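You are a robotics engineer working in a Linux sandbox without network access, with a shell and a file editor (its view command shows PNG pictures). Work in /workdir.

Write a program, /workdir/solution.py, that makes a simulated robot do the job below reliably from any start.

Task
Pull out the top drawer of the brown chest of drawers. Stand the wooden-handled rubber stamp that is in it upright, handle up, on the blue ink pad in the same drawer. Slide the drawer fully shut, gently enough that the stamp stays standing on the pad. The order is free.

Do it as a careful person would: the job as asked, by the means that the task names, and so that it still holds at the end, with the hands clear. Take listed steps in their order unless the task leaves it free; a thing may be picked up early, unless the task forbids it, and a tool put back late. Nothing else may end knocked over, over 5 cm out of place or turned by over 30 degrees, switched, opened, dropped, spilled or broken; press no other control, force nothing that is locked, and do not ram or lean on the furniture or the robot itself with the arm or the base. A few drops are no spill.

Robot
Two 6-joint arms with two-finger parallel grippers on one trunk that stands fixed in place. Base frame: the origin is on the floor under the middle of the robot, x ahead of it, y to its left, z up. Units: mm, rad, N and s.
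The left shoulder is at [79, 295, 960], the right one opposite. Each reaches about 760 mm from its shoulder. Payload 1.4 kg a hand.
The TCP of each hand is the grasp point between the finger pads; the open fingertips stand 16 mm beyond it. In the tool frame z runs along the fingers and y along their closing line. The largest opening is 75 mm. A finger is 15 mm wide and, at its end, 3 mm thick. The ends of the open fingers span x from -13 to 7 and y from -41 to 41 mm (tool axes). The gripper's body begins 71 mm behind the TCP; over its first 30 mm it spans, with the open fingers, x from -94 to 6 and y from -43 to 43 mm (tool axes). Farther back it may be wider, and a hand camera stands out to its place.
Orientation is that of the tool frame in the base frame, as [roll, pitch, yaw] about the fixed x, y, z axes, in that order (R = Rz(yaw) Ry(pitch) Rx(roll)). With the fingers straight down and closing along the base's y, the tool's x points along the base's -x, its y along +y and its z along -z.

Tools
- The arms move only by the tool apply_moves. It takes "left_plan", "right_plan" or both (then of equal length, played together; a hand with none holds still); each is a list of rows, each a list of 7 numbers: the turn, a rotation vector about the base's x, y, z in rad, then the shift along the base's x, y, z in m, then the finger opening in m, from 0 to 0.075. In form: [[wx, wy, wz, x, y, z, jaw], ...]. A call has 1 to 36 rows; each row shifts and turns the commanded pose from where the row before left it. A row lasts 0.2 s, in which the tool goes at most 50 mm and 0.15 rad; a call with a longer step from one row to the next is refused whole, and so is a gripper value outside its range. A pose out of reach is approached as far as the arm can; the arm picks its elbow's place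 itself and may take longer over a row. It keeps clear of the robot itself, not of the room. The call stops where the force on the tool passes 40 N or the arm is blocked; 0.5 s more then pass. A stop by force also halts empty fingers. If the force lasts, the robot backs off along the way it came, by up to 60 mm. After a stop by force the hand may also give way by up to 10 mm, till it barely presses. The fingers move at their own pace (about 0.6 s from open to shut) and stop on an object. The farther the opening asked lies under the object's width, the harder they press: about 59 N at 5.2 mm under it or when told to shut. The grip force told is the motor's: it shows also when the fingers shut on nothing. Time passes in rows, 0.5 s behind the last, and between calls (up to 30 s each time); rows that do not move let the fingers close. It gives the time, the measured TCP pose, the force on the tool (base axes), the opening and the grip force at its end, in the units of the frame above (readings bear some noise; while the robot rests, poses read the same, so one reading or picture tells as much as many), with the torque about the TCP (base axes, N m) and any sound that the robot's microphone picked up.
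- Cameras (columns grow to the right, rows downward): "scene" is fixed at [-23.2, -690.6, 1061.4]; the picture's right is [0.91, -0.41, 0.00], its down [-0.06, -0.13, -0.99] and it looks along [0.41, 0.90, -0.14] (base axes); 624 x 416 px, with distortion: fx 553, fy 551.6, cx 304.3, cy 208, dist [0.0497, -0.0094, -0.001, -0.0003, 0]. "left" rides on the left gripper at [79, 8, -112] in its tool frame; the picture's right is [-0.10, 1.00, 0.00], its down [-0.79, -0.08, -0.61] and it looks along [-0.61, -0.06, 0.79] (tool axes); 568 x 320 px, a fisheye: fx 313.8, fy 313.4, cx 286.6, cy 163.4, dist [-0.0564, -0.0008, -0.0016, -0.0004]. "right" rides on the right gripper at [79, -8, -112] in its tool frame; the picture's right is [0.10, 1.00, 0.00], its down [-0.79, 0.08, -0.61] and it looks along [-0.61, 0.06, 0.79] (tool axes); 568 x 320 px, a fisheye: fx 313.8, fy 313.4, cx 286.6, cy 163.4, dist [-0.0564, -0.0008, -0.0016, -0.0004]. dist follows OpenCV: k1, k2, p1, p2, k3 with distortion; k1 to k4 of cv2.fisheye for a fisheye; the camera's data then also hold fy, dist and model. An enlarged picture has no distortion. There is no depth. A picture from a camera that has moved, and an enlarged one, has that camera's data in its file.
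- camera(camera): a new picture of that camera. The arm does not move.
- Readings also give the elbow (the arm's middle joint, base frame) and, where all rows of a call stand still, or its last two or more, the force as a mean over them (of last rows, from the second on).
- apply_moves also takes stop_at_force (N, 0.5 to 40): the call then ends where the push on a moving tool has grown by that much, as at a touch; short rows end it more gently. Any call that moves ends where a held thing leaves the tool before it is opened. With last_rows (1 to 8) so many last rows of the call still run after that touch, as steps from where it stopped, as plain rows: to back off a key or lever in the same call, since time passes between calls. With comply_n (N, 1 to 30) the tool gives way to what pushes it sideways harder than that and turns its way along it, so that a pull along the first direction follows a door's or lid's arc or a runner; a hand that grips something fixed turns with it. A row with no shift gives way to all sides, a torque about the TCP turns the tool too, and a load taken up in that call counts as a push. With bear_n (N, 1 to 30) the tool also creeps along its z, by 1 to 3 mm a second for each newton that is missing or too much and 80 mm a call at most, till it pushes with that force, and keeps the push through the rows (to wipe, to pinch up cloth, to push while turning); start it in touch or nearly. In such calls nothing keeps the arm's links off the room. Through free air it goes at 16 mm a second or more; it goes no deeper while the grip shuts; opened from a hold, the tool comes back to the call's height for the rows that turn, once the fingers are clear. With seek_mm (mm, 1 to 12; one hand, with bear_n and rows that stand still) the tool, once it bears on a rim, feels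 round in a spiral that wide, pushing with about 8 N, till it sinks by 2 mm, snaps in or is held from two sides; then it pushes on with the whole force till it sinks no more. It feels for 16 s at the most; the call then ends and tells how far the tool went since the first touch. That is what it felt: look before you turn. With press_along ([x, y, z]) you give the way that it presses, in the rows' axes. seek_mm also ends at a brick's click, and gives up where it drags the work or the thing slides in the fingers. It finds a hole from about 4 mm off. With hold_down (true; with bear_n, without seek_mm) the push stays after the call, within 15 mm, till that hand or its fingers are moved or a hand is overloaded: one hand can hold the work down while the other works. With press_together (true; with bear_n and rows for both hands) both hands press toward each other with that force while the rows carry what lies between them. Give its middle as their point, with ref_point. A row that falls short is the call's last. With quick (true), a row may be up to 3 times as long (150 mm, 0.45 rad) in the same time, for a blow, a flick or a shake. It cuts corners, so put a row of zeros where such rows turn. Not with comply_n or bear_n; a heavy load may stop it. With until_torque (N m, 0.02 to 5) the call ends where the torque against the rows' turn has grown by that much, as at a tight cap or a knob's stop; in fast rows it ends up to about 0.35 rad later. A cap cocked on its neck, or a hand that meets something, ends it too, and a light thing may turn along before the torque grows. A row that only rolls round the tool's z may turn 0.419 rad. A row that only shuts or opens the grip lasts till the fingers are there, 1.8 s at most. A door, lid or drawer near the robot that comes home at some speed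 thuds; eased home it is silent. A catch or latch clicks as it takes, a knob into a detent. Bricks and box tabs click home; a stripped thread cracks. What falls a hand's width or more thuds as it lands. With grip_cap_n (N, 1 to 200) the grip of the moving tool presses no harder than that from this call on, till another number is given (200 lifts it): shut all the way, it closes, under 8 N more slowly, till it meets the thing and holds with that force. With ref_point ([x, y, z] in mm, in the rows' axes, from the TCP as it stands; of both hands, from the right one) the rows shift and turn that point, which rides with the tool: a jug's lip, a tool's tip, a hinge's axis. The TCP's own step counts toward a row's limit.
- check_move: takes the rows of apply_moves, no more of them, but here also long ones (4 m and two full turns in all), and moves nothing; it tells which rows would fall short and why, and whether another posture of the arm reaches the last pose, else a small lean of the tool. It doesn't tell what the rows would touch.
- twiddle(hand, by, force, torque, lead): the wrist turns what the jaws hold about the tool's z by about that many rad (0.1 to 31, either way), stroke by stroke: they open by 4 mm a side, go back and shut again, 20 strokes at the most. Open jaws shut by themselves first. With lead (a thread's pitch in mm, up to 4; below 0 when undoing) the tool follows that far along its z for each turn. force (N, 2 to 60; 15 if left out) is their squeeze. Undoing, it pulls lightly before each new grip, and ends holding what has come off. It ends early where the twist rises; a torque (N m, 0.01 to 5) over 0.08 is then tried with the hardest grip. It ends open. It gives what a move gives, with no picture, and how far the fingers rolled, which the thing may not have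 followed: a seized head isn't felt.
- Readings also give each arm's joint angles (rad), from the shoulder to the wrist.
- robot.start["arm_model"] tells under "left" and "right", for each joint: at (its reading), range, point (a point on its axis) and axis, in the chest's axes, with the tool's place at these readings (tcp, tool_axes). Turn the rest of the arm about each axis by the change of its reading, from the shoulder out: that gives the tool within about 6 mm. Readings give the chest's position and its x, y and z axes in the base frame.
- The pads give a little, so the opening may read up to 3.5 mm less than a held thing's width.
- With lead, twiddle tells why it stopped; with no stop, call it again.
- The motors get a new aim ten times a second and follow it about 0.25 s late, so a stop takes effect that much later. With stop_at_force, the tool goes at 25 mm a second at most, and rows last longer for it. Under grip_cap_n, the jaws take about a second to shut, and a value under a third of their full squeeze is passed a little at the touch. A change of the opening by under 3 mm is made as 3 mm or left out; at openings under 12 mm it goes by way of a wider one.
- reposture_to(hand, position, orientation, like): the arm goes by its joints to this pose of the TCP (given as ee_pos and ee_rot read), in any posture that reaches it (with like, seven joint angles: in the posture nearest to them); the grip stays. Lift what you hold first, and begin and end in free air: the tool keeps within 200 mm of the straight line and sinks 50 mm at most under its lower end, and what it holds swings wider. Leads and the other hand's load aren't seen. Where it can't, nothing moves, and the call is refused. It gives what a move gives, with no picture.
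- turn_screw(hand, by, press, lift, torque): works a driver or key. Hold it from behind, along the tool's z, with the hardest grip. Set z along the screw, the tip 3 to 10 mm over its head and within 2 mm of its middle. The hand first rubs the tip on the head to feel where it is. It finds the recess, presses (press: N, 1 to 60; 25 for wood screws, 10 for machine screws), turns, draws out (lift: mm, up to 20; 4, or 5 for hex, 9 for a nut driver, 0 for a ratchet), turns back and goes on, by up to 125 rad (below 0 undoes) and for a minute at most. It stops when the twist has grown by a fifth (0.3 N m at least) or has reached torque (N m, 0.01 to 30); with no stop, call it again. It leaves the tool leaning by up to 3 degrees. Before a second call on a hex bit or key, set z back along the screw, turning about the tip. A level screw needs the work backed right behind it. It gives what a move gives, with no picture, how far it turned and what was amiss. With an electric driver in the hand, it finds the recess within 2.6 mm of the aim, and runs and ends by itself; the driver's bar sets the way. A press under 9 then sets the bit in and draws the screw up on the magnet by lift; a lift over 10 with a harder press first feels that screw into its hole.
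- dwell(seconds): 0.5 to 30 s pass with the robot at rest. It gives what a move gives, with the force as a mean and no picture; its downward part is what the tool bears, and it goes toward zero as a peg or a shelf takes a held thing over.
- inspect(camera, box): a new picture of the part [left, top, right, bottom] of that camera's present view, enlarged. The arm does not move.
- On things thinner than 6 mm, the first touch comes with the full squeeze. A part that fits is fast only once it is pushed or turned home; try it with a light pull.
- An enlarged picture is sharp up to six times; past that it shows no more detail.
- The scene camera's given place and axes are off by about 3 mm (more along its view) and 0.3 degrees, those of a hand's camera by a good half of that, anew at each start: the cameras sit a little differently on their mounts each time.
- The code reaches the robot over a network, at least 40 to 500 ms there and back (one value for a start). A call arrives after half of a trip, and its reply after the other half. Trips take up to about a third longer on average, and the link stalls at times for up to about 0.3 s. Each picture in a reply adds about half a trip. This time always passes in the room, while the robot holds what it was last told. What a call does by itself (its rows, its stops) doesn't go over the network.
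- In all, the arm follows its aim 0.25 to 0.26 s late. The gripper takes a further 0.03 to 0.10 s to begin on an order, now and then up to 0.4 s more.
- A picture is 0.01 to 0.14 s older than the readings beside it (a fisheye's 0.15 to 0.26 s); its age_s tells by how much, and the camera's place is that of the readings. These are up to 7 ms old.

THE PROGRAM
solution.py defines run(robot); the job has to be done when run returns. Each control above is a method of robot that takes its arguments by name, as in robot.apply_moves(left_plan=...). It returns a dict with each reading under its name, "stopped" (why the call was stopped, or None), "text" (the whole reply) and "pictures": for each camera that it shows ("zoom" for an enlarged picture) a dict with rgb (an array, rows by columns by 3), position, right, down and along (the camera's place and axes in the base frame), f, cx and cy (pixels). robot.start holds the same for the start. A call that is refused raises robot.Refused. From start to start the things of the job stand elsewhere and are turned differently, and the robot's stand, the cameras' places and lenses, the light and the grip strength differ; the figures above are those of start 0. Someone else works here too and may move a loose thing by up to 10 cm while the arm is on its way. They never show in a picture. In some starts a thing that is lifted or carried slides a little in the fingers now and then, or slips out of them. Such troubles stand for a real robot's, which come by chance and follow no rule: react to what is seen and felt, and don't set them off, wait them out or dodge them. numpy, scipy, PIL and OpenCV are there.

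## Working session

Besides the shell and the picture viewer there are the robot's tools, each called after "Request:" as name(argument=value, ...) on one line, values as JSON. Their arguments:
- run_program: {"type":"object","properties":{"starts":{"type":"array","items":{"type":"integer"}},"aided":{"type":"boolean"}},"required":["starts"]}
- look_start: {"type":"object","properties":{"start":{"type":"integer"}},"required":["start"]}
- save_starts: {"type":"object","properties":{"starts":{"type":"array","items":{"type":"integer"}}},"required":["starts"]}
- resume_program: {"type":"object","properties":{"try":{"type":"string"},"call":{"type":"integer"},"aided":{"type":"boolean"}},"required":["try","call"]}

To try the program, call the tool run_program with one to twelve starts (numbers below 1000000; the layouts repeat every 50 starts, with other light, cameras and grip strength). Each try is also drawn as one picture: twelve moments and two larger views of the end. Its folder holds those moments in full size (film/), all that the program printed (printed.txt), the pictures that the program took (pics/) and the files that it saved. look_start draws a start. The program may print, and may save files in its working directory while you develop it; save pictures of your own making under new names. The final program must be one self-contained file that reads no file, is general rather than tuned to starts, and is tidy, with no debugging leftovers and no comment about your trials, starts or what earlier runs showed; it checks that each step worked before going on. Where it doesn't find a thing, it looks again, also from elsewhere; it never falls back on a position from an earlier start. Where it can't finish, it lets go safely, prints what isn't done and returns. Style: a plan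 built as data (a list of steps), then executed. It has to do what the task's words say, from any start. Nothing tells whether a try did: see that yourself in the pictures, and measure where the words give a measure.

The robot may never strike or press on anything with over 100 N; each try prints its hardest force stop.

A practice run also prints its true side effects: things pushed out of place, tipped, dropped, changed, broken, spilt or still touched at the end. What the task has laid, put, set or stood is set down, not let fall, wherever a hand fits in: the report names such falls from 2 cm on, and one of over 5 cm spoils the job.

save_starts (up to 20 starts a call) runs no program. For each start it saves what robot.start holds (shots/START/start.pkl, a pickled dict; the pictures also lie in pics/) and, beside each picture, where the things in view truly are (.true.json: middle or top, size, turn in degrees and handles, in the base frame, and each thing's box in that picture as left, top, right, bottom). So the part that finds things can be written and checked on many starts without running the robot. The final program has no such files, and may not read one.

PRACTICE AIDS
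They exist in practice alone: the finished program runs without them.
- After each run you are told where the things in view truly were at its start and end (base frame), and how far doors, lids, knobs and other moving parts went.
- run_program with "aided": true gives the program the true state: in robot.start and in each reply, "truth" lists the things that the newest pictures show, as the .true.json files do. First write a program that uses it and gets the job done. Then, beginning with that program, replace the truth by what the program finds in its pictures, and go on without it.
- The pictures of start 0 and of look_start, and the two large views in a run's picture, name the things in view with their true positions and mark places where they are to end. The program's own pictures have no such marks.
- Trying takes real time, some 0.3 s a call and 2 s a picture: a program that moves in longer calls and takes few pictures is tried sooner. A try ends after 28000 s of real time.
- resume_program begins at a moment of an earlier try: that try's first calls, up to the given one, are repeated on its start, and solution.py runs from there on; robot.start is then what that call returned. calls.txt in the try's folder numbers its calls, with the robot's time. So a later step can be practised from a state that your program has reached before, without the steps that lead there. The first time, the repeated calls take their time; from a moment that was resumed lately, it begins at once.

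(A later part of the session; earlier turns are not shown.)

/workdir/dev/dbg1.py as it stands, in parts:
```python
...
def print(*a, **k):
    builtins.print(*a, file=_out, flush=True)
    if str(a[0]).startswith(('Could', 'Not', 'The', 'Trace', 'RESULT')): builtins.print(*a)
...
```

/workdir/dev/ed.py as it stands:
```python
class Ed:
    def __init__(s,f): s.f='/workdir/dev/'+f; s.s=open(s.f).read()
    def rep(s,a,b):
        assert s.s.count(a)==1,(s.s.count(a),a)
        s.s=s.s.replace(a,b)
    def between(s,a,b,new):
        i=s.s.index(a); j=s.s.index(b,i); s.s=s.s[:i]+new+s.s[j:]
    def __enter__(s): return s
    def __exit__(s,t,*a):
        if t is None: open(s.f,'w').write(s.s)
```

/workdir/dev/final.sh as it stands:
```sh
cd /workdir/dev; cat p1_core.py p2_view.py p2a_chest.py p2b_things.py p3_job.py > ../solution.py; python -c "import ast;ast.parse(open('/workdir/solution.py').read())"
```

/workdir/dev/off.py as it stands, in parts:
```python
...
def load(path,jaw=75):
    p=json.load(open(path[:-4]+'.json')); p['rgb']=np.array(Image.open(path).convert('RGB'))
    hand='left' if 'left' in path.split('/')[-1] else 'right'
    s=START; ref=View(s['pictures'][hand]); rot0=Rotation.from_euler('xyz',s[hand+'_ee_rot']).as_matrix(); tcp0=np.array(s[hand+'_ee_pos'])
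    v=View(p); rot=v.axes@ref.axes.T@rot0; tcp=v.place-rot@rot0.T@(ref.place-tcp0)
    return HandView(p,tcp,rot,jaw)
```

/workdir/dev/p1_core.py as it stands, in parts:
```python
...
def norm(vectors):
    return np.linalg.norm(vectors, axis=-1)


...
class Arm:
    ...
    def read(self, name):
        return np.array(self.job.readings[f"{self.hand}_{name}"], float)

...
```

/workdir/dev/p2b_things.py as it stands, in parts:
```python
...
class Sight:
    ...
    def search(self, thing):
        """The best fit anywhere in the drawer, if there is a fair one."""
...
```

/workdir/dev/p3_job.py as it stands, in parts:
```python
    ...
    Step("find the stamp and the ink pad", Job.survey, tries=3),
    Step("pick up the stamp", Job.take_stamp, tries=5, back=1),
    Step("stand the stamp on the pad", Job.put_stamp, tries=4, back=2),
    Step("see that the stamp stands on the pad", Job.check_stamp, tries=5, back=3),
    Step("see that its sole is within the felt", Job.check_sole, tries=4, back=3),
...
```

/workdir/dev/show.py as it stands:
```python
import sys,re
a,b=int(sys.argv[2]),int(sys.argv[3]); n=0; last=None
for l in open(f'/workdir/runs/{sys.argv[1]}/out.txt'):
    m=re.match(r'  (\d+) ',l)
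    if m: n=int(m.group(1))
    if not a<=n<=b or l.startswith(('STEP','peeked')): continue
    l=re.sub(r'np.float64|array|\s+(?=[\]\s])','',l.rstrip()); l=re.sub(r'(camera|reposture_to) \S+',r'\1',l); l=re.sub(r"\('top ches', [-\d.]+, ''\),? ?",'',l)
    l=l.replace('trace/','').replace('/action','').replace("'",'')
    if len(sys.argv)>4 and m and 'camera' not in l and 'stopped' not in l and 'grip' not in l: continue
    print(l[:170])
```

Request:
run_program(starts=[87,37,133,404], aided=true)

```text
start 87: the program ran to its end; ended at 379 s after 164 calls; force stops 0; side effects: none; picture: runs/039_start87/film.png
truly, at the start (base frame, mm): top chest drawer middle [855.0, -50.0, 810.0], slid to 0.0 (shut 0.0, open 343.0); heel strap middle [750.0, 230.0, 1015.0], turned to 0.0 degrees (shut 0.0, open 150.0); heel strap middle [750.0, 140.0, 1015.0], turned to 0.0 degrees (shut 0.0, open 150.0)
truly, at the end (base frame, mm): top chest drawer middle [855.0, -50.0, 810.0], slid to -0.0 (shut 0.0, open 343.0); size stamp middle [975.0, 166.0, 822.0], turned 47.0 degrees; ink pad middle [999.0, 145.0, 777.0], turned -134.0 degrees
truly, parts that move: top chest drawer slides from 0 (shut) to 343 (open) mm: 0 at the start, 0 to 343 on the way, -0 at the end; heel strap turns from 0 (shut) to 150 (open) degrees: 0 at the start, 0 to 0 on the way, 0 at the end; heel strap turns from 0 (shut) to 150 (open) degrees: 0 at the start, 0 to 0 on the way, 0 at the end; second chest drawer slides from 0 (shut) to 343 (open) mm: 0 at the start, 0 to 0 on the way, 0 at the end; kitchen scale tare button slides from 0 (shut) to 2 (open) mm: -0 at the start, -0 to -0 on the way, -0 at the end; heel strap turns from 0 (shut) to 150 (open) degrees: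 0 at the start, 0 to 0 on the way, 0 at the end
The drawer is at 0
Could not pull out the top drawer: test: hold dropped.
The drawer is at 93
Could not pull out the top drawer: the right arm does not reach that far.
The drawer is at 93
RESULT [  8.  -15.6] -0.4
Could not see that its sole is within the felt: the stamp is too near the felt's edge.
RESULT [-2.  -3.6] -14.7
The drawer is at 343
The stamp stands on the ink pad and the drawer is shut.

start 37: the program ran to its end; ended at 655 s after 320 calls; force stops 0; side effects: none; picture: runs/039_start37/film.png
truly, at the start (base frame, mm): top chest drawer middle [855.0, -50.0, 810.0], slid to 0.0 (shut 0.0, open 343.0); heel strap middle [750.0, 140.0, 1015.0], turned to 0.0 degrees (shut 0.0, open 150.0); heel strap middle [750.0, 230.0, 1015.0], turned to 0.0 degrees (shut 0.0, open 150.0); left finished sandal middle [801.0, 141.0, 991.0], turned 0.0 degrees; right finished sandal middle [801.0, 229.0, 991.0], turned 0.0 degrees
truly, at the end (base frame, mm): top chest drawer middle [855.0, -50.0, 810.0], slid to -0.0 (shut 0.0, open 343.0); size stamp middle [968.0, 173.0, 822.0], turned 59.0 degrees; ink pad middle [988.0, 149.0, 777.0], turned -133.0 degrees
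truly, parts that move: top chest drawer slides from 0 (shut) to 343 (open) mm: 0 at the start, 0 to 343 on the way, -0 at the end; heel strap turns from 0 (shut) to 150 (open) degrees: 0 at the start, 0 to 0 on the way, 0 at the end; heel strap turns from 0 (shut) to 150 (open) degrees: 0 at the start, 0 to 0 on the way, 0 at the end; second chest drawer slides from 0 (shut) to 343 (open) mm: 0 at the start, 0 to 0 on the way, 0 at the end; heel strap turns from 0 (shut) to 150 (open) degrees: 0 at the start, 0 to 0 on the way, 0 at the end; kitchen scale tare button slides from 0 (shut) to 2 (open) mm: -0 at the start, -0 to -0 on the way, -0 at the end
The drawer is at 0
Could not pull out the top drawer: test: hold dropped.
The drawer is at 93
Could not pick up the stamp: the left arm does not reach that far.
Could not stand the stamp on the pad: the left arm was stopped (stopped in row 6 (left hand): the held thing left the tool; the commanded pose is now the measured one).
Could not see that the stamp stands on the pad: the stamp had to be set down on the way.
Could not see that the stamp stands on the pad: the stamp had to be set down on the way.
Could not see that the stamp stands on the pad: the stamp had to be set down on the way.
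RESULT [-4.1  5.6] -7.1
The drawer is at 343
Could not slide the drawer shut: the right arm was stopped (right hand out of reach, approached as far as the arm can).
The drawer is at 239
The stamp stands on the ink pad and the drawer is shut.

start 133: the program ran to its end; ended at 340 s after 137 calls; force stops 0; side effects: none; picture: runs/039_start133/film.png
truly, at the start (base frame, mm): top chest drawer middle [710.0, -215.0, 810.0], slid to 0.0 (shut 0.0, open 343.0); marker pen middle [467.0, -354.0, 959.0], turned -125.0 degrees; index card middle [629.0, -247.0, 951.0], turned -135.0 degrees; kitchen scale tare button middle [494.0, -473.0, 969.0], slid to -0.0 (shut 0.0, open 2.0)
truly, at the end (base frame, mm): top chest drawer middle [710.0, -215.0, 810.0], slid to -0.0 (shut 0.0, open 343.0); size stamp middle [812.0, -267.0, 822.0], turned 92.0 degrees; ink pad middle [856.0, -261.0, 777.0], turned -78.0 degrees; marker pen middle [467.0, -354.0, 959.0], turned -125.0 degrees; kitchen scale tare button middle [494.0, -473.0, 969.0], slid to -0.0 (shut 0.0, open 2.0); bundle of vamps middle [223.0, -676.0, 964.0], turned -45.0 degrees; index card middle [629.0, -247.0, 951.0], turned -135.0 degrees; tape measure middle [539.0, -398.0, 803.0], turned -115.0 degrees; kitchen scale middle [594.0, -495.0, 959.0], turned -135.0 degrees
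truly, parts that move: top chest drawer slides from 0 (shut) to 343 (open) mm: 0 at the start, 0 to 230.4 on the way, -0 at the end; kitchen scale tare button slides from 0 (shut) to 2 (open) mm: -0 at the start, -0 to -0 on the way, -0 at the end; heel strap turns from 0 (shut) to 150 (open) degrees: 0 at the start, 0 to 0 on the way, 0 at the end; heel strap turns from 0 (shut) to 150 (open) degrees: 0 at the start, 0 to 0 on the way, 0 at the end; second chest drawer slides from 0 (shut) to 343 (open) mm: 0 at the start, 0 to 0 on the way, 0 at the end; heel strap turns from 0 (shut) to 150 (open) degrees: 0 at the start, 0 to 0 on the way, 0 at the end
The drawer is at 0
Could not pull out the top drawer: test: hold dropped.
The drawer is at 176
Could not pull out the top drawer: the fingers missed the drawer's rim.
The drawer is at 92
RESULT [ -8.4 -24.1] 8.6
Could not see that its sole is within the felt: the stamp is too near the felt's edge.
Could not pick up the stamp: the right arm does not reach that far.
RESULT [-3.  -6.1] -9.3
The drawer is at 232
The stamp stands on the ink pad and the drawer is shut.

start 404: the program ran to its end; ended at 277 s after 130 calls; force stops 0; side effects: none; picture: runs/039_start404/film.png
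truly, at the start (base frame, mm): top chest drawer middle [710.0, -710.0, 810.0], slid to 0.0 (shut 0.0, open 343.0); marker pen middle [467.0, -849.0, 959.0], turned -125.0 degrees
truly, at the end (base frame, mm): top chest drawer middle [710.0, -710.0, 810.0], slid to -0.0 (shut 0.0, open 343.0)
truly, parts that move: top chest drawer slides from 0 (shut) to 343 (open) mm: 0 at the start, 0 to 343 on the way, -0 at the end; heel strap turns from 0 (shut) to 150 (open) degrees: 0 at the start, 0 to 0 on the way, 0 at the end; heel strap turns from 0 (shut) to 150 (open) degrees: 0 at the start, 0 to 0 on the way, 0 at the end; second chest drawer slides from 0 (shut) to 343 (open) mm: 0 at the start, 0 to 0 on the way, 0 at the end; heel strap turns from 0 (shut) to 150 (open) degrees: 0 at the start, 0 to 0 on the way, 0 at the end; kitchen scale tare button slides from 0 (shut) to 2 (open) mm: -0 at the start, -0 to -0 on the way, -0 at the end
The drawer is at 0
Could not pull out the top drawer: test: hold dropped.
The drawer is at 83
RESULT [-25.1  -1.6] 3.4
Could not see that its sole is within the felt: the stamp is too near the felt's edge.
RESULT [-2.   4.2] -12.2
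The drawer is at 343
The stamp stands on the ink pad and the drawer is shut.
```

```bash
cd /workdir; grep -n "Could\|^move\|^STATE\|^hold\|^held\|^RESULT" runs/039_start37/out.txt | cut -c1-200
```

```text
7:STATE [680.2 -66.1  -1.9   0. ] False
10:hold knob left [  2. 201. 829.] [ 1.  -0.  -0.3] 271.54166666666663
23:Could not pull out the top drawer: test: hold dropped.
33:hold knob right [  2. 201. 829.] [ 1.  -0.  -0.3] 301.3333333333333
48:hold rim left [ 41.5  80.  892. ] [-0.  -0.3 -0.9] 343.0
72:STATE [680.2 -66.1  -1.9 343. ] False
89:STATE [680.2 -66.1  -1.9 343. ] (array([-130.1, -100. ,  835. ]), 164) (array([-54.7, 251. , 782.5]), 44) [ -96.  -218.3  805. ]
91:move left pad z [ 0.4 -0.7 -0.6] [ 0.8 -0.1 -0.6] [-54.7 251.  848.5] -10
110:Could not pick up the stamp: the left arm does not reach that far.
130:STATE [680.2 -66.1  -1.9 343. ] (array([-127.9,  -99.5,  835. ]), 163) (array([-52.4, 253. , 782.5]), 44) [ -94.2 -220.3  805. ]
132:move left pad z [ 0.5 -0.7 -0.5] [ 0.8  0.2 -0.5] [-52.4 253.  848.5] 10
150:held m0.95 s0.83 o3.0 [ -0.1  -1.3 -11.2] [-6.6 -2.2  2.9]
151:STATE [680.2 -66.1  -1.9 343. ] (array([-137.6, -114.2,  866.8]), 165) (array([-52.4, 253. , 782.5]), 44) [ -94.2 -220.3  805. ]
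153:move left pad z [ 0.5 -0.7 -0.5] [ 0.9 -0.  -0.5] [-52.4 253.  848.5] 0
155:move left pad z [ 0.5 -0.7 -0.5] [ 0.9 -0.  -0.5] [-52.4 253.  848.5] 0
158:Could not stand the stamp on the pad: the left arm was stopped (stopped in row 6 (left hand): the held thing left the tool; the commanded pose is now the measured one).
178:STATE [680.2 -66.1  -1.9 343. ] (array([-150.9, -174.5,  784. ]), -11) (array([-50.7, 248.2, 782.5]), 45) [ -74.6 -237.6  805. ]
180:move right floor z [ 0.3  0.4 -0.8] [ 0.8 -0.4 -0.5] [-33.   0. 835.] 0
186:move right floor z [-0. -0. -1.] [-0. -0. -1.] [-168.  -25.  784.] -47
203:held m0.95 s0.87 o0.3 [-0.2 -1.2 -2.8] [ 0.5 -1.7 -0.5]
204:STATE [680.2 -66.1  -1.9 343. ] (array([-203.6, -207.3,  874.7]), 21) (array([-50.7, 248.2, 782.5]), 45) [ -74.6 -237.6  805. ]
206:move right floor z [-0. -0. -1.] [ 0.  0. -1.] [-168.  -25.  784.] -47
208:move right floor z [-0. -0. -1.] [ 0.  0. -1.] [-168.  -25.  784.] -47
211:held m0.96 s0.88 o0.1 [-0.4 -0.5 -0.6] [ 0.4 -0.9  0.3]
233:STATE [680.2 -66.1  -1.9 343. ] (array([-168.,  -25.,  784.]), -2) (array([-50.7, 248.2, 782.5]), 45) [ -74.6 -237.6  805. ]
235:Could not see that the stamp stands on the pad: the stamp had to be set down on the way.
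252:STATE [680.2 -66.1  -1.9 343. ] (array([-179.7,  -24.6,  784. ]), -2) (array([-56.1, 244.1, 782.5]), 45) [-103.1 -218.3  805. ]
254:move right floor z [ 0.   0.5 -0.9] [ 0.   0.9 -0.5] [-123.  150.  835.] -45
271:held m0.94 s0.94 o1.2 [-1.4 -2.4  2.3] [ 2.9  2.4 -0.6]
272:STATE [680.2 -66.1  -1.9 343. ] (array([-166.2,  -26.9,  880.3]), 2) (array([-56.1, 244.1, 782.5]), 45) [-103.1 -218.3  805. ]
274:move right floor z [-0.   0.5 -0.9] [ 0.9  0.1 -0.5] [-33.  50. 835.] 45
276:move right floor z [-0.   0.5 -0.9] [ 0.9  0.1 -0.5] [-33.  50. 835.] 45
279:held m0.97 s0.94 o0.1 [-0.2  0.4 -0.3] [-0.8 -0.5 -0.4]
295:STATE [680.2 -66.1  -1.9 343. ] (array([-33.,  50., 835.]), 90) (array([-56.1, 244.1, 782.5]), 45) [-103.1 -218.3  805. ]
297:Could not see that the stamp stands on the pad: the stamp had to be set down on the way.
314:STATE [680.2 -66.1  -1.9 343. ] (array([-14.7,  23.9, 835. ]), 91) (array([-55.7, 222. , 782.5]), -136) [ -78.8 -239.8  805. ]
316:move left floor z [ 0.8 -0.2 -0.5] [ 0.4 -0.8 -0.5] [-123.  100.  835.] 0
329:held m0.96 s0.95 o0.9 [-3.4 -0.2  0.2] [ 0.2 -3.6  2. ]
330:STATE [680.2 -66.1  -1.9 343. ] (array([-29.3,  36.6, 878.8]), 89) (array([-55.7, 222. , 782.5]), -136) [ -78.8 -239.8  805. ]
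332:move left floor z [ 0.8 -0.2 -0.5] [ 0.4 -0.7 -0.5] [-123.  100.  835.] 0
334:move left floor z [ 0.8 -0.2 -0.5] [ 0.4 -0.7 -0.5] [-123.  100.  835.] 0
339:held m0.94 s0.94 o0.3 [0.6 1.4 0.6] [-0.3  0.9 -0.4]
357:STATE [680.2 -66.1  -1.9 343. ] (array([-123.,  100.,  835.]), 44) (array([-55.7, 222. , 782.5]), -136) [ -78.8 -239.8  805. ]
359:Could not see that the stamp stands on the pad: the stamp had to be set down on the way.
376:STATE [680.2 -66.1  -1.9 343. ] (array([-113.9,   85.9,  835. ]), 43) (array([-54.7, 219.9, 782.5]), -135) [ -57.8 -227.7  805. ]
378:move left pad z [ 0.5  0.1 -0.8] [ 0.5  0.2 -0.8] [-54.7 219.9 848.5] 10
394:held m0.97 s0.81 o0.7 [ 0.1 -1.3 -3.8] [-2.9  1.8 -1.1]
395:STATE [680.2 -66.1  -1.9 343. ] (array([-125.6,   89.2,  871.9]), 43) (array([-54.7, 219.9, 782.5]), -135) [ -57.8 -227.7  805. ]
397:move left pad z [ 0.5  0.2 -0.8] [ 0.4  0.3 -0.9] [-54.7 219.9 848.5] 10
399:move left pad z [ 0.5  0.2 -0.8] [ 0.4  0.3 -0.9] [-54.7 219.9 848.5] 10
402:held m0.96 s0.78 o0.2 [0.5 0.3 1.3] [ 0.  -0.9  0.8]
417:STATE [680.2 -66.1  -1.9 343. ] (array([-55.1, 232. , 848.5]), 55) (array([-55.1, 232. , 782.5]), -135) [ -57.8 -227.7  805. ]
423:STATE [680.2 -66.1  -1.9 343. ] (array([-54.5, 219.4, 848.5]), 58) (array([-61.3, 220.2, 782.5]), -136) [ -57.8 -227.7  805. ]
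424:RESULT [-4.1  5.6] -7.1
426:STATE [680.2 -66.1  -1.9 343. ] (array([-54.5, 219.4, 848.5]), 58) (array([-61.3, 220.2, 782.5]), -136) [ -57.8 -227.7  805. ]
429:hold rim right [  41.5 -200.   892. ] [-0. -0. -1.] 228.66666666666669
443:Could not slide the drawer shut: the right arm was stopped (right hand out of reach, approached as far as the arm can).
447:hold face left [  9.  60. 830.] [ 1.  -0.  -0.3] 0.0
469:STATE [680.2 -66.1  -1.9   0. ] False
472:STATE [680.2 -66.1  -1.9   0. ] False
```

```bash
cd /workdir; python dev/show.py 039_start133 0 40 | cut -c1-200; grep -n "def find_drawer" -B2 -A25 dev/p2a_chest.py
```

```text
 1 t=4 l park/knob_views n=10 at [ 225.2 298.9 1069.9] off [-0.4 -1.1 1.3] F [ 1. -2.7 1.7] w 74.9
 2 t=7 r park/knob_views n=8 at [ 227. -301.6 1069.6] off [ 1.4 -1.6 1.] F [1.5 0.2 1.2] w 74.9
 3 camera []
 4 camera []
 5 camera []
STATE [596.1 -90.6 -44. 0.] False
The drawer is at 0
hold knob left [ 2. 201. 829.] [ 0.7 -0.7 -0.3] 238.0
 6 t=16 l travel/come_near n=23 at [685.4 103.3 853.1] off [0.1 0.7 3.4] F [-5.3 2.1 1.4] w 74.9
 7 t=17 l settle/come_near/take_drawer n=2 at [685.6 102.8 848.5] off [ 0.3 0.2 -1.2] F [-7.8 1.6 2.7] w 74.9
 8 camera []
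 9 t=21 l glide/take_drawer n=11 at [731.4 47.5 836.8] off [-0.1 0.8 3.7] F [-13. 4.4 1.9] w 74.9
 10 t=23 l grip/take_drawer/move_drawer n=2 at [732.2 48.7 837.] off [0.7 2. 3.9] F [-3.2 1.1 1.2] w 34.3
 11 t=26 l slide/slide/move_drawer n=13 at [702.2 85.1 836.1] off [-29.3 38.4 3.] F [15.4 -8.6 1.] w 34.3
 12 t=29 l slide/slide/move_drawer n=9 at [669. 117.7 835.6] off [-62.5 71. 2.5] F [16.1 -9. 0.2] w 34.3
 13 t=31 l relax/slide/move_drawer n=4 at [668.9 115.4 836.2] off [-62.6 68.7 3.1] F [ 4. -1.5 -0.4] w 34.3
 14 t=33 l grip/slide/move_drawer n=2 at [668.7 114.9 836.2] off [-0.2 -0.5 0.] F [-0.9 -0.7 0.5] w 74.9
 15 t=36 l slide/slide/move_drawer n=14 at [610.4 175.8 790.8] off [-58.5 60.4 -45.4] F [ 4.4 -0.4 -2.5] w 74.9
Could not pull out the top drawer: test: hold dropped.
 16 t=38 l relax/let_go/run n=1 at [610.1 175. 789.8] off [-58.8 59.6 -46.4] F [-2. -0.3 0.8] w 74.9
 17 t=39 l grip/release/let_go n=2 at [610.1 175.2 790.] off [-0. 0.2 0.2] F [ 1.8 0.3 -0.1] w 74.9
 18 t=41 l glide/release n=7 at [573.9 205.6 805.2] off [-2.4 -0.5 -5.] F [ 3.1 -0.6 -2.5] w 74.9
 19 t=47 l park/withdraw n=24 at [ 224.2 300.8 1069.6] off [-1.4 0.8 1.] F [-0.7 1.1 -1.9] w 74.9
 20 camera []
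 21 camera []
 22 camera [(size sta, [569.0, -325.0, 808.0], 0), (ink pad, [788.0, -197.0, 777.0], 0)]
The drawer is at 176
hold rim right [ 41.5 -240. 892.] [ 0. 0. -1.] 238.0
 23 t=54 r travel/come_near n=11 at [ 332.4 -167.5 987.6] off [-0.3 2.5 -1.4] F [-4.1 -2.1 -2.5] w 74.9
 24 t=57 r glide/take_drawer n=13 at [ 333.1 -169.7 891.8] off [ 0.4 0.3 -0.2] F [2.3 1.8 1.] w 74.9
 25 t=59 r grip/take_drawer/move_drawer n=2 at [ 332.4 -169.6 890.8] off [-0.3 0.4 -1.2] F [-1. 0.4 0.6] w 0.0
Could not pull out the top drawer: the fingers missed the drawers rim.
 26 t=60 r relax/let_go/run n=1 at [ 332.4 -169.7 890.9] off [-0.3 0.3 -1.1] F [-2.6 -0.3 -0.6] w 0.0
 27 t=62 r grip/release/let_go n=2 at [ 332.3 -169.4 890.9] off [-0.1 0.3 0.] F [-1.5 -0.1 -0.2] w 74.9
 28 t=64 r glide/release n=9 at [ 331.6 -170.4 961.7] off [-1. -0.9 -1.2] F [ 0.5 0.1 -1.7] w 74.9
 29 t=68 r park/withdraw n=11 at [ 224.2 -300.4 1067.7] off [-1.4 -0.4 -0.9] F [ 0.6 2.2 -0.3] w 74.9
 30 camera [(size sta, [569.0, -325.0, 808.0], 0), (ink pad, [788.0, -197.0, 777.0], 0)]
 31 camera [(size sta, [569.0, -325.0, 808.0], 0), (ink pad, [788.0, -197.0, 777.0], 0)]
 32 camera [(size sta, [569.0, -325.0, 808.0], 0), (ink pad, [788.0, -197.0, 777.0], 0)]
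The drawer is at 92
hold knob left [ 2. 201. 829.] [ 0.7 -0.7 -0.3] 238.0
 33 t=76 l travel/come_near n=21 at [618.9 166.5 851.8] off [-0.2 -0. 2.1] F [-0.1 0.6 0.1] w 74.9
 34 camera [(size sta, [569.0, -325.0, 808.0], 0), (ink pad, [788.0, -197.0, 777.0], 0)]
 35 t=80 l glide/take_drawer n=11 at [665.8 112.3 834.6] off [0.1 1.3 3.1] F [-5. 2.1 1.8] w 74.9
 36 t=81 l grip/take_drawer/move_drawer n=2 at [667. 113.3 834.4] off [1.3 2.3 2.9] F [-4.5 1.5 2.1] w 34.3
 37 t=85 l slide/slide/move_drawer n=13 at [637.5 147.8 833.7] off [-28.2 36.8 2.2] F [15.3 -7.8 0.] w 34.3
 38 t=88 l slide/slide/move_drawer n=9 at [604.3 180.3 832.9] off [-61.4 69.3 1.4] F [14.1 -8.3 -0.6] w 34.3
 39 t=90 l slide/slide/move_drawer n=9 at [570. 214. 832.8] off [-95.7 103. 1.3] F [14. -9.3 0.4] w 34.3
 40 t=92 l slide/slide/move_drawer n=3 at [566.7 217.2 832.8] off [-99. 106.2 1.3] F [13.4 -9.1 -0.2] w 34.3
101-
102-
103:def find_drawer(chest, views, shut_views):
104-    """How far the top knobs are out, and how many sightings bear that out.
105-
106-    The cameras are trued by `shut_views`, taken from the same places with the drawer shut.
107-    """
108-    outs, merits = np.arange(-10.0, TRAVEL + 10), 0
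109-    for view, shut_view in zip(views, shut_views):
110-        rays = view.rays @ rotmat(shut_view.misaim(chest)).T
111-        lines = chest.to_base(ALL_KNOBS) - view.place
112-        gaps = norm(unit(lines[:2] - outs[:, None, None] * chest.inward)[:, :, None] - rays)
113-        lower_knob = norm(unit(lines[2:, None]) - rays).min(0) < 0.025
114-        merits += ((1 - np.square(gaps / 0.05)).clip(0) * np.where(lower_knob, 0.3, 1)).max(-1).sum(-1)
115-    return outs[merits.argmax()], merits.max()
```

```bash
cd /workdir; sed -n 131,178p runs/039_start37/out.txt | cut -c1-230; sed -n 428,447p runs/039_start37/out.txt | cut -c1-260
```

```text
STEP pick up the stamp
move left pad z [ 0.5 -0.7 -0.5] [ 0.8  0.2 -0.5] [-52.4 253.  848.5] 10
  96 t=214 r trace/park/travel n=16 at [ 225.8 -301.1 1069.4] off [ 0.2 -1.1  0.8] F [0.6 2.  3.2] w 74.9  
  97 t=221 l trace/travel/come_near n=26 at [ 508.5 -101.2  875.5] off [-1.5 -1.   2.1] F [-4.3  4.   1.2] w 66.0  
  98 camera picture/look/see_stamp/take_stamp/action [('top ches', 343.0, ''), ('size sta', [550.0, -163.0, 808.0], 0), ('ink pad', [643.0, 148.0, 777.0], 0)]
follow stamp m0.91 s0.99 o11.3 [ -8.9 -14.7  22.4]
  99 t=224 l trace/glide/take_stamp n=7 at [ 518.7 -143.3  878.1] off [-1.   0.8  2.3] F [-5.4  4.7  0. ] w 66.0  
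  100 t=226 l trace/glide/take_stamp n=7 at [ 537.8 -172.6  858.2] off [-0.6  0.7  2.4] F [-5.8  6.1  0.2] w 66.0  
  101 t=227 l settle/take_stamp/action n=2 at [ 537.9 -173.4  856.8] off [-0.5 -0.1  1. ] F [-4.9  6.5  0.8] w 66.0  
  102 camera picture/look/see_stamp/take_stamp/action [('top ches', 343.0, ''), ('size sta', [550.0, -163.0, 808.0], 0), ('ink pad', [643.0, 148.0, 777.0], 0)]
follow stamp m0.94 s0.90 o1.7 [ 1.3 -0.9 -4.8]
  103 t=228 l trace/glide/take_stamp n=2 at [ 540.  -174.2  856.2] off [0.3 0.  5.2] F [-2.8  3.4  1.1] w 66.0  
  104 t=229 l settle/take_stamp/action n=2 at [ 541.  -173.8  852.7] off [1.3 0.4 1.7] F [-0.3  0.   1.5] w 66.0  
  105 t=230 l settle/take_stamp/action n=2 at [ 540.7 -173.7  851.4] off [1.  0.5 0.4] F [-5.4  4.5  2.9] w 66.0  
  106 camera picture/look/see_stamp/take_stamp/action [('top ches', 343.0, ''), ('size sta', [550.0, -163.0, 808.0], 0), ('ink pad', [643.0, 148.0, 777.0], 0)]
follow stamp m0.93 s0.92 o1.1 [ 1.9  2.7 -0.6]
  107 t=232 l grip/take_stamp/action n=2 at [ 539.9 -174.4  851.6] off [ 0.2 -0.2  0.6] F [-2.9  1.2  2.3] w 28.6  
  108 t=234 l trace/glide/take_stamp n=8 at [ 537.3 -171.7  876.5] off [ -2.6   2.7 -13.1] F [ 0.1  0.5 -2.7] w 28.1  
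  109 camera picture/look/see_held_stamp/take_stamp/action [('top ches', 343.0, ''), ('size sta', [545.0, -161.0, 821.0], 2), ('ink pad', [643.0, 148.0, 777.0], 0)]
held m0.95 s0.83 o3.0 [ -0.1  -1.3 -11.2] [-6.6 -2.2  2.9]
STATE [680.2 -66.1  -1.9 343. ] (array([-137.6, -114.2,  866.8]), 165) (array([-52.4, 253. , 782.5]), 44) [ -94.2 -220.3  805. ]
STEP stand the stamp on the pad
move left pad z [ 0.5 -0.7 -0.5] [ 0.9 -0.  -0.5] [-52.4 253.  848.5] 0
peeked
move left pad z [ 0.5 -0.7 -0.5] [ 0.9 -0.  -0.5] [-52.4 253.  848.5] 0
  110 t=237 l trace/put_stamp/action n=34 at [ 547.4 -116.5  890.5] off [ -84.5 -306.6   -9.1] F [ 0.3 -0.4 -0.2] w 0.0 stopped in row 6 (left hand): the held thing left the tool; the commanded pose is now the measured one 
  111 reposture_to command/trace/put_stamp/action/run [('top ches', 343.0, ''), ('size sta', [537.0, -212.0, 784.0], 90), ('ink pad', [643.0, 148.0, 777.0], 0)]
Could not stand the stamp on the pad: the left arm was stopped (stopped in row 6 (left hand): the held thing left the tool; the commanded pose is now the measured one).
  112 t=239 l relax/let_go/run n=1 at [ 547.2 -116.8  890.4] off [0.1 0.  0. ] F [ 0.   0.3 -0.3] w 0.0  
  113 t=240 l grip/release/let_go n=2 at [ 547.3 -116.7  890.5] off [0.1 0.1 0.1] F [ 0.9 -0.6  0.4] w 65.8  
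  114 t=242 l trace/glide/release n=7 at [516.  -81.2 913.6] off [-0.8  0.1 -5.9] F [ 5.4 -5.2  0.1] w 65.8  
  115 t=248 l trace/park/withdraw n=24 at [ 225.3  300.  1069.7] off [-0.3  0.   1.1] F [ 1.6 -1.   1.5] w 65.8  
STEP find the stamp and the ink pad
  116 t=251 r trace/travel/face n=11 at [ 476.4 -341.2  990.6] off [ 2.2 -1.3  1.4] F [-0.9  0.3 -0.3] w 74.9  
  117 camera picture/look/survey/action/run [('top ches', 343.0, ''), ('size sta', [537.0, -212.0, 784.0], 90), ('ink pad', [643.0, 148.0, 777.0], 0)]
seen {'stamp': 'm0.93 s0.93 o4.3', 'ink pad': 'm0.88 s1.00 o0.1'}
  118 t=256 r trace/park/travel n=11 at [ 228.5 -302.7 1071.5] off [ 2.9 -2.7  2.9] F [ 1.6 -2.5  2. ] w 74.9  
  119 t=259 l trace/travel/face n=12 at [454.  177.4 992.5] off [3.9 0.  1.6] F [-4.7  1.4 -1.8] w 74.9  
  120 camera picture/look/survey/action/run [('top ches', 343.0, ''), ('size sta', [537.0, -212.0, 784.0], 90), ('ink pad', [643.0, 148.0, 777.0], 0)]
seen {'ink pad': 'm0.93 s1.00 o3.2'}
  121 t=261 l trace/travel/face n=4 at [506.7 194.8 950.3] off [1.4 1.1 1.1] F [-4.   0.9 -1.3] w 74.9  
  122 camera picture/look/look_closely/survey/action [('top ches', 343.0, ''), ('size sta', [537.0, -212.0, 784.0], 90), ('ink pad', [643.0, 148.0, 777.0], 0)]
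seen {'stamp': 'm0.71 s0.76 o3.3', 'ink pad': 'm0.94 s1.00 o3.1'}
  123 t=268 l trace/park/travel n=15 at [ 225.9  301.9 1068.3] off [ 0.3  1.9 -0.3] F [ 1.  -1.1  2. ] w 74.9  
  124 t=271 r trace/travel/face n=12 at [ 427.3 -167.3  979.4] off [ 3.2 -1.7  1.6] F [-6.5 -2.6 -3.3] w 74.9  
  125 camera picture/look/look_closely/survey/action [('top ches', 343.0, ''), ('size sta', [537.0, -212.0, 784.0], 90), ('ink pad', [643.0, 148.0, 777.0], 0)]
seen {'stamp': 'm0.83 s1.00 o3.1', 'ink pad': 'm0.90 s1.00 o0.3'}
STATE [680.2 -66.1  -1.9 343. ] (array([-150.9, -174.5,  784. ]), -11) (array([-50.7, 248.2, 782.5]), 45) [ -74.6 -237.6  805. ]
The drawer is at 343
hold rim right [  41.5 -200.   892. ] [-0. -0. -1.] 228.66666666666669
  290 t=582 l trace/park/travel n=27 at [ 226.   298.6 1070.2] off [ 0.4 -1.4  1.6] F [-0.5  0.1 -0.8] w 74.6  
  291 t=586 r trace/travel/come_near n=17 at [ 373.9 -254.7  991.3] off [1.6 1.4 2.3] F [-2.7  0.6 -1.1] w 74.9  
  292 t=587 r settle/come_near/take_drawer n=2 at [ 375.1 -255.5  989.8] off [2.8 0.6 0.8] F [4.8 0.2 2. ] w 74.9  
  293 t=590 r trace/glide/take_drawer n=14 at [ 375.3 -256.   894.8] off [3.  0.1 2.8] F [ 0.7 -0.2  0.5] w 74.9  
  294 t=591 r settle/take_drawer/move_drawer n=2 at [ 372.2 -255.8  890.9] off [-0.1  0.3 -1.1] F [1.8 0.1 0. ] w 74.9  
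  295 t=593 r grip/take_drawer/move_drawer n=2 at [ 382.1 -256.1  891.3] off [ 9.8 -0.  -0.7] F [3.9 1.2 0.7] w 30.4  
  296 t=597 r slide/slide/move_drawer n=18 at [ 426.5 -256.4  890.6] off [54.2 -0.3 -1.4] F [-19.3   1.4  -3.7] w 30.4  
  297 t=599 r slide/slide/move_drawer n=9 at [ 471.8 -256.8  890.4] off [99.5 -0.7 -1.6] F [-20.7  -0.1  -3.7] w 30.7  
  298 t=600 r slide/slide/move_drawer n=4 at [ 492.5 -257.2  890.7] off [120.2  -1.1  -1.3] F [-21.8   1.4  -4. ] w 30.7  
  299 t=602 r relax/move_drawer/shut_drawer n=7 at [ 489.5 -256.2  890.3] off [117.2  -0.1  -1.7] F [-10.7  -0.1  -1.1] w 30.7  
  300 t=604 r grip/release/move_drawer n=2 at [ 494.5 -255.9  894.6] off [5.  0.3 4.3] F [-2.7  0.  -0.2] w 74.6  
  301 t=606 r trace/glide/release n=9 at [ 498.4 -256.9  949.8] off [  1.   -0.8 -16.7] F [-5.5 -0.5 -2.9] w 74.6  [('right hand out of reach, approached as far as the arm can', 'row 7 (row 7: joint 4 at its end (1 is at the shoulder); short by 11.0 mm and 0.0
  302 reposture_to command/trace/glide/release/move_drawer [('top ches', 237.1, ''), ('size sta', [731.0, 173.0, 822.0], 0), ('ink pad', [751.0, 149.0, 777.0], 0)]
Could not slide the drawer shut: the right arm was stopped (right hand out of reach, approached as far as the arm can).
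  303 t=613 r trace/park/withdraw n=27 at [ 225.1 -301.9 1069.3] off [-0.5 -1.9  0.7] F [ 0.9 -1.   1.9] w 74.6  
STEP slide the drawer shut
The drawer is at 239
hold face left [  9.  60. 830.] [ 1.  -0.  -0.3] 0.0
```

```bash
cd /workdir; cat > dev/t66.py <<'E'
import glob,re,numpy as np
n=0
for f in sorted(glob.glob('/workdir/runs/0[2-3]*_start*/out.txt')):
    L=open(f).read().split('\n'); i=0
    for i,l in enumerate(L):
        if l.startswith('held ') and 'take_stamp' in L[i-1]:
            n+=1
            d=np.array(re.search(r'\[(.*?)\]',l).group(1).split(),float)
            rest=[]
            for m in L[i+1:]:
                if m.startswith('held '): rest.append(np.array(re.search(r'\[(.*?)\]',m).group(1).split(),float).round().tolist())
                if 'left the tool' in m or 'slipped' in m: rest.append('OUT'); break
                if 'grip/release' in m: break
            if np.linalg.norm(d)>5.5 or 'OUT' in rest: print(f.split('/')[-2], d, rest)
        elif l.startswith('Could not pick') and ('left the tool' in l or 'slipped' in l): print(f.split('/')[-2],'out at lift')
print(n)
E
python dev/t66.py; grep -n "def in_hand" -A22 dev/p2b_things.py
```

```text
022_start1 [ 8.6 -2.7  7.4] [[-0.0, -0.0, -0.0]]
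022_start21 [ 5.3  0.5 -1.4] [[-1.0, 1.0, 1.0]]
022_start27 [ 9.8  2.2 15.2] [[-0.0, -0.0, 1.0]]
023_start8 out at lift
023_start8 out at lift
024_start73 [-0.5 -0.5 -5.8] [[0.0, -0.0, -0.0], [0.0, 0.0, -1.0]]
024_start78 [ 0.8  0.3 -0.9] ['OUT']
025_start111 [-1.9 -0.7 -1.2] ['OUT']
025_start122 out at lift
025_start125 out at lift
026_start156 [1.2 1.2 9.2] [[-1.0, -0.0, 2.0], [-2.0, 0.0, 2.0]]
026_start177 [10.4 -0.2  6.6] [[1.0, -1.0, 0.0], [1.0, 1.0, -0.0]]
026_start177 [-3.1  0.7 -4.9] [[-1.0, -0.0, -2.0]]
027_start177 out at lift
027_start217 [ 3.6 -1.   4.2] [[3.0, 0.0, 4.0]]
030_start367 [-0.9 -1.5 -2.4] ['OUT']
037_start37 out at lift
039_start37 [ -0.1  -1.3 -11.2] ['OUT']
137
311:    def in_hand(self, guess):
312-        """The fit for the stamp in the fingers, where it may have slid down or swung from the guess."""
313-        tool = self.view.rot
314-
315-        def errors(pose):
316-            shift, spin = pose.place - guess.place, rotvec(pose.rot @ guess.rot.T)
317-            slid = min(shift[2], 0)
318-            return np.r_[(shift - slid * UP) / 3, shift @ tool[:, 1] / 2,
319-                         lenient(np.r_[slid / 5, spin @ tool / [0.07, 0.14, 0.1]])]
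320-
321-        starts = [Pose(guess.place - slid * UP, rotmat(swing * tool[:, 1]) @ guess.rot)
322-                  for slid, swing in ((0, 0), (12, 0), (0, -0.3), (0, 0.3))]
323-        return self.best_fit(STAMP, starts, errors)
324-
325-    def tape_measure(self):
326-        """Where the black and yellow tape measure stands, if it is in sight."""
327-        for pixels in self.patches((self.dim | self.yellow) & ~grow(self.maps[STAMP] > 0, 2)):
328-            if self.yellow[tuple(pixels.astype(int).T[::-1])].sum() > 6:
329-                return self.view.at_height(pixels.mean(0), FLOOR_Z + 36)
330-        return None
```

```bash
cd /workdir; cat > /tmp/e.py <<'E'
import sys; sys.path.insert(0,'/workdir/dev')
from ed import *
with Ed('p3_job.py') as e:
    e.rep('Job.take_stamp, tries=5','Job.take_stamp, tries=6')
    e.rep('Job.put_stamp, tries=4','Job.put_stamp, tries=5')
    e.rep('Job.check_stamp, tries=5','Job.check_stamp, tries=7')
E
python /tmp/e.py; python - <<'E'
import json
L=json.load(open('/workdir/dev/layouts2.json'))
for k,v in L.items():
    if k!='done': print(k,v)
E
ls runs | grep -E "start(5|18|55|68|118|105)$"; ls runs/036_start5; grep -n "Could\|^STATE\|^hold\|^move" runs/036_start5/out.txt | cut -c1-220
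```

```text
0 {'chest': [585.0, 0.0, 0], 'ink pad': [213, 28, -155, 0], 'tape measure': [143, -281, -70, 1], 'size stamp': [103, -146, -48, 0]}
4 {'chest': [590.0, -590.0, -45], 'size stamp': [175, 18, -73, 0], 'ink pad': [344, 187, -175, 0], 'tape measure': [267, -250, -70, 1]}
8 {'chest': [535.0, -50.0, 0], 'size stamp': [166, 14, -133, 0], 'ink pad': [229, 163, 68, 0], 'tape measure': [143, -108, -70, 1]}
3 {'chest': [585.0, -50.0, 0], 'tape measure': [144, -92, -70, 1], 'size stamp': [251, 99, 52, 0], 'ink pad': [257, 230, -11, 0]}
13 {'chest': [535.0, -100.0, 0], 'size stamp': [206, -39, 158, 0], 'tape measure': [268, -250, -70, 1], 'ink pad': [253, 190, 75, 0]}
5 {'chest': [590.0, -96.0, -45], 'size stamp': [353, -80, -80, 0], 'ink pad': [276, 117, 143, 0], 'tape measure': [338, -250, -70, 1]}
1 {'chest': [635.0, -50.0, 0], 'size stamp': [89, 137, -162, 0], 'ink pad': [257, 216, 136, 0], 'tape measure': [144, -90, -70, 1]}
10 {'chest': [585.0, -100.0, 0], 'size stamp': [261, -91, -105, 0], 'ink pad': [122, 30, -174, 0], 'tape measure': [184, -250, -70, 1]}
11 {'chest': [585.0, -50.0, 0], 'size stamp': [168, 57, 105, 0], 'ink pad': [204, 196, -19, 0], 'tape measure': [144, -99, -70, 1]}
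12 {'chest': [635.0, 0.0, 0], 'size stamp': [121, 80, 169, 0], 'ink pad': [151, 212, 1, 0], 'tape measure': [144, -149, -70, 1]}
14 {'chest': [535.0, 0.0, 0], 'size stamp': [233, -170, -54, 0], 'ink pad': [204, 62, 154, 0], 'tape measure': [315, -250, -70, 1]}
15 {'chest': [635.0, -50.0, 0], 'size stamp': [144, 23, 143, 0], 'ink pad': [197, 227, -64, 0], 'tape measure': [144, -138, -70, 1]}
16 {'chest': [535.0, 0.0, 0], 'size stamp': [113, 82, 42, 0], 'ink pad': [234, 200, -92, 0], 'tape measure': [143, -137, -70, 1]}
18 {'chest': [590.0, -96.0, -45], 'size stamp': [266, -83, 154, 0], 'ink pad': [303, 103, 43, 0], 'tape measure': [177, -250, -70, 1]}
2 {'chest': [635.0, 0.0, 0], 'size stamp': [136, 10, -175, 0], 'ink pad': [188, 178, -28, 0], 'tape measure': [144, -219, -70, 1]}
6 {'chest': [585.0, -100.0, 0], 'size stamp': [148, -183, 84, 0], 'ink pad': [131, 168, 13, 0], 'tape measure': [143, -303, -70, 1]}
7 {'chest': [585.0, 0.0, 0], 'size stamp': [107, -55, 102, 0], 'ink pad': [200, 169, -70, 0], 'tape measure': [194, -250, -70, 1]}
9 {'chest': [635.0, 0.0, 0], 'size stamp': [161, 68, 115, 0], 'ink pad': [171, 249, 163, 0], 'tape measure': [144, -129, -70, 1]}
17 {'chest': [635.0, 100.0, 0], 'size stamp': [338, -35, 106, 0], 'ink pad': [272, 155, -154, 0], 'tape measure': [264, -250, -70, 1]}
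19 {'chest': [585.0, -100.0, 0], 'size stamp': [193, -66, -175, 0], 'ink pad': [252, 179, 129, 0], 'tape measure': [191, -250, -70, 1]}
20 {'chest': [585.0, 0.0, 0], 'size stamp': [155, -115, 154, 0], 'ink pad': [270, 38, -110, 0], 'tape measure': [144, -302, -70, 1]}
21 {'chest': [585.0, -50.0, 0], 'size stamp': [162, -54, 132, 0], 'ink pad': [194, 196, -1, 0], 'tape measure': [144, -194, -70, 1]}
22 {'chest': [535.0, -100.0, 0], 'size stamp': [104, 69, 0, 0], 'ink pad': [251, 123, 179, 0], 'tape measure': [143, -141, -70, 1]}
23 {'chest': [635.0, -100.0, 0], 'size stamp': [218, -86, -151, 0], 'ink pad': [259, 228, -22, 0], 'tape measure': [143, -159, -70, 1]}
24 {'chest': [535.0, -100.0, 0], 'size stamp': [105, -23, 68, 0], 'ink pad': [274, 65, -12, 0], 'tape measure': [144, -283, -70, 1]}
25 {'chest': [535.0, 0.0, 0], 'size stamp': [246, -102, -107, 0], 'ink pad': [255, 59, 71, 0], 'tape measure': [144, -214, -70, 1]}
26 {'chest': [635.0, -50.0, 0], 'size stamp': [90, 19, 95, 0], 'ink pad': [199, 210, -21, 0], 'tape measure': [143, -65, -70, 1]}
27 {'chest': [585.0, 0.0, 0], 'size stamp': [253, -131, 88, 0], 'ink pad': [252, 149, -152, 0], 'tape measure': [221, -250, -70, 1]}
28 {'chest': [585.0, -100.0, 0], 'size stamp': [126, 169, 32, 0], 'ink pad': [140, 276, -90, 0], 'tape measure': [143, -54, -70, 1]}
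29 {'chest': [585.0, -50.0, 0], 'size stamp': [217, -59, 151, 0], 'ink pad': [191, 174, -38, 0], 'tape measure': [235, -250, -70, 1]}
007_start5
008_start18
009_start5
013_start5
020_start18
020_start5
028_start18
028_start5
036_start5
calls.txt
film
film.png
log.pkl
out.txt
pics
printed.txt
solution.py
6:hold knob left [   2. -201.  829.] [ 0.7 -0.7 -0.3] 90.0
21:hold knob left [  2. 201. 829.] [ 0.6 -0.7 -0.4] 160.0
38:hold rim right [  41.5 -280.   892. ] [ 0.  0. -1.] 216.0
```

```bash
cd /workdir/dev; sh final.sh; cd ..; wc -l solution.py; python -m pyflakes solution.py 2>/dev/null; awk 'length>104' solution.py | wc -l; grep -n "open(\|pickle\|truth\|print(" solution.py; cp solution.py dev/keep/solution_040.py
```

```text
1672 solution.py
3
1660:            print(f"Could not {step.what}: {trouble}.")
1667:                print("The stamp is left as it stands, near the felt's edge.")
1670:                print("Not done:", "; ".join(step.what for step in PLAN[index - step.back:]))
1672:    print("The stamp stands on the ink pad and the drawer is shut.")
```

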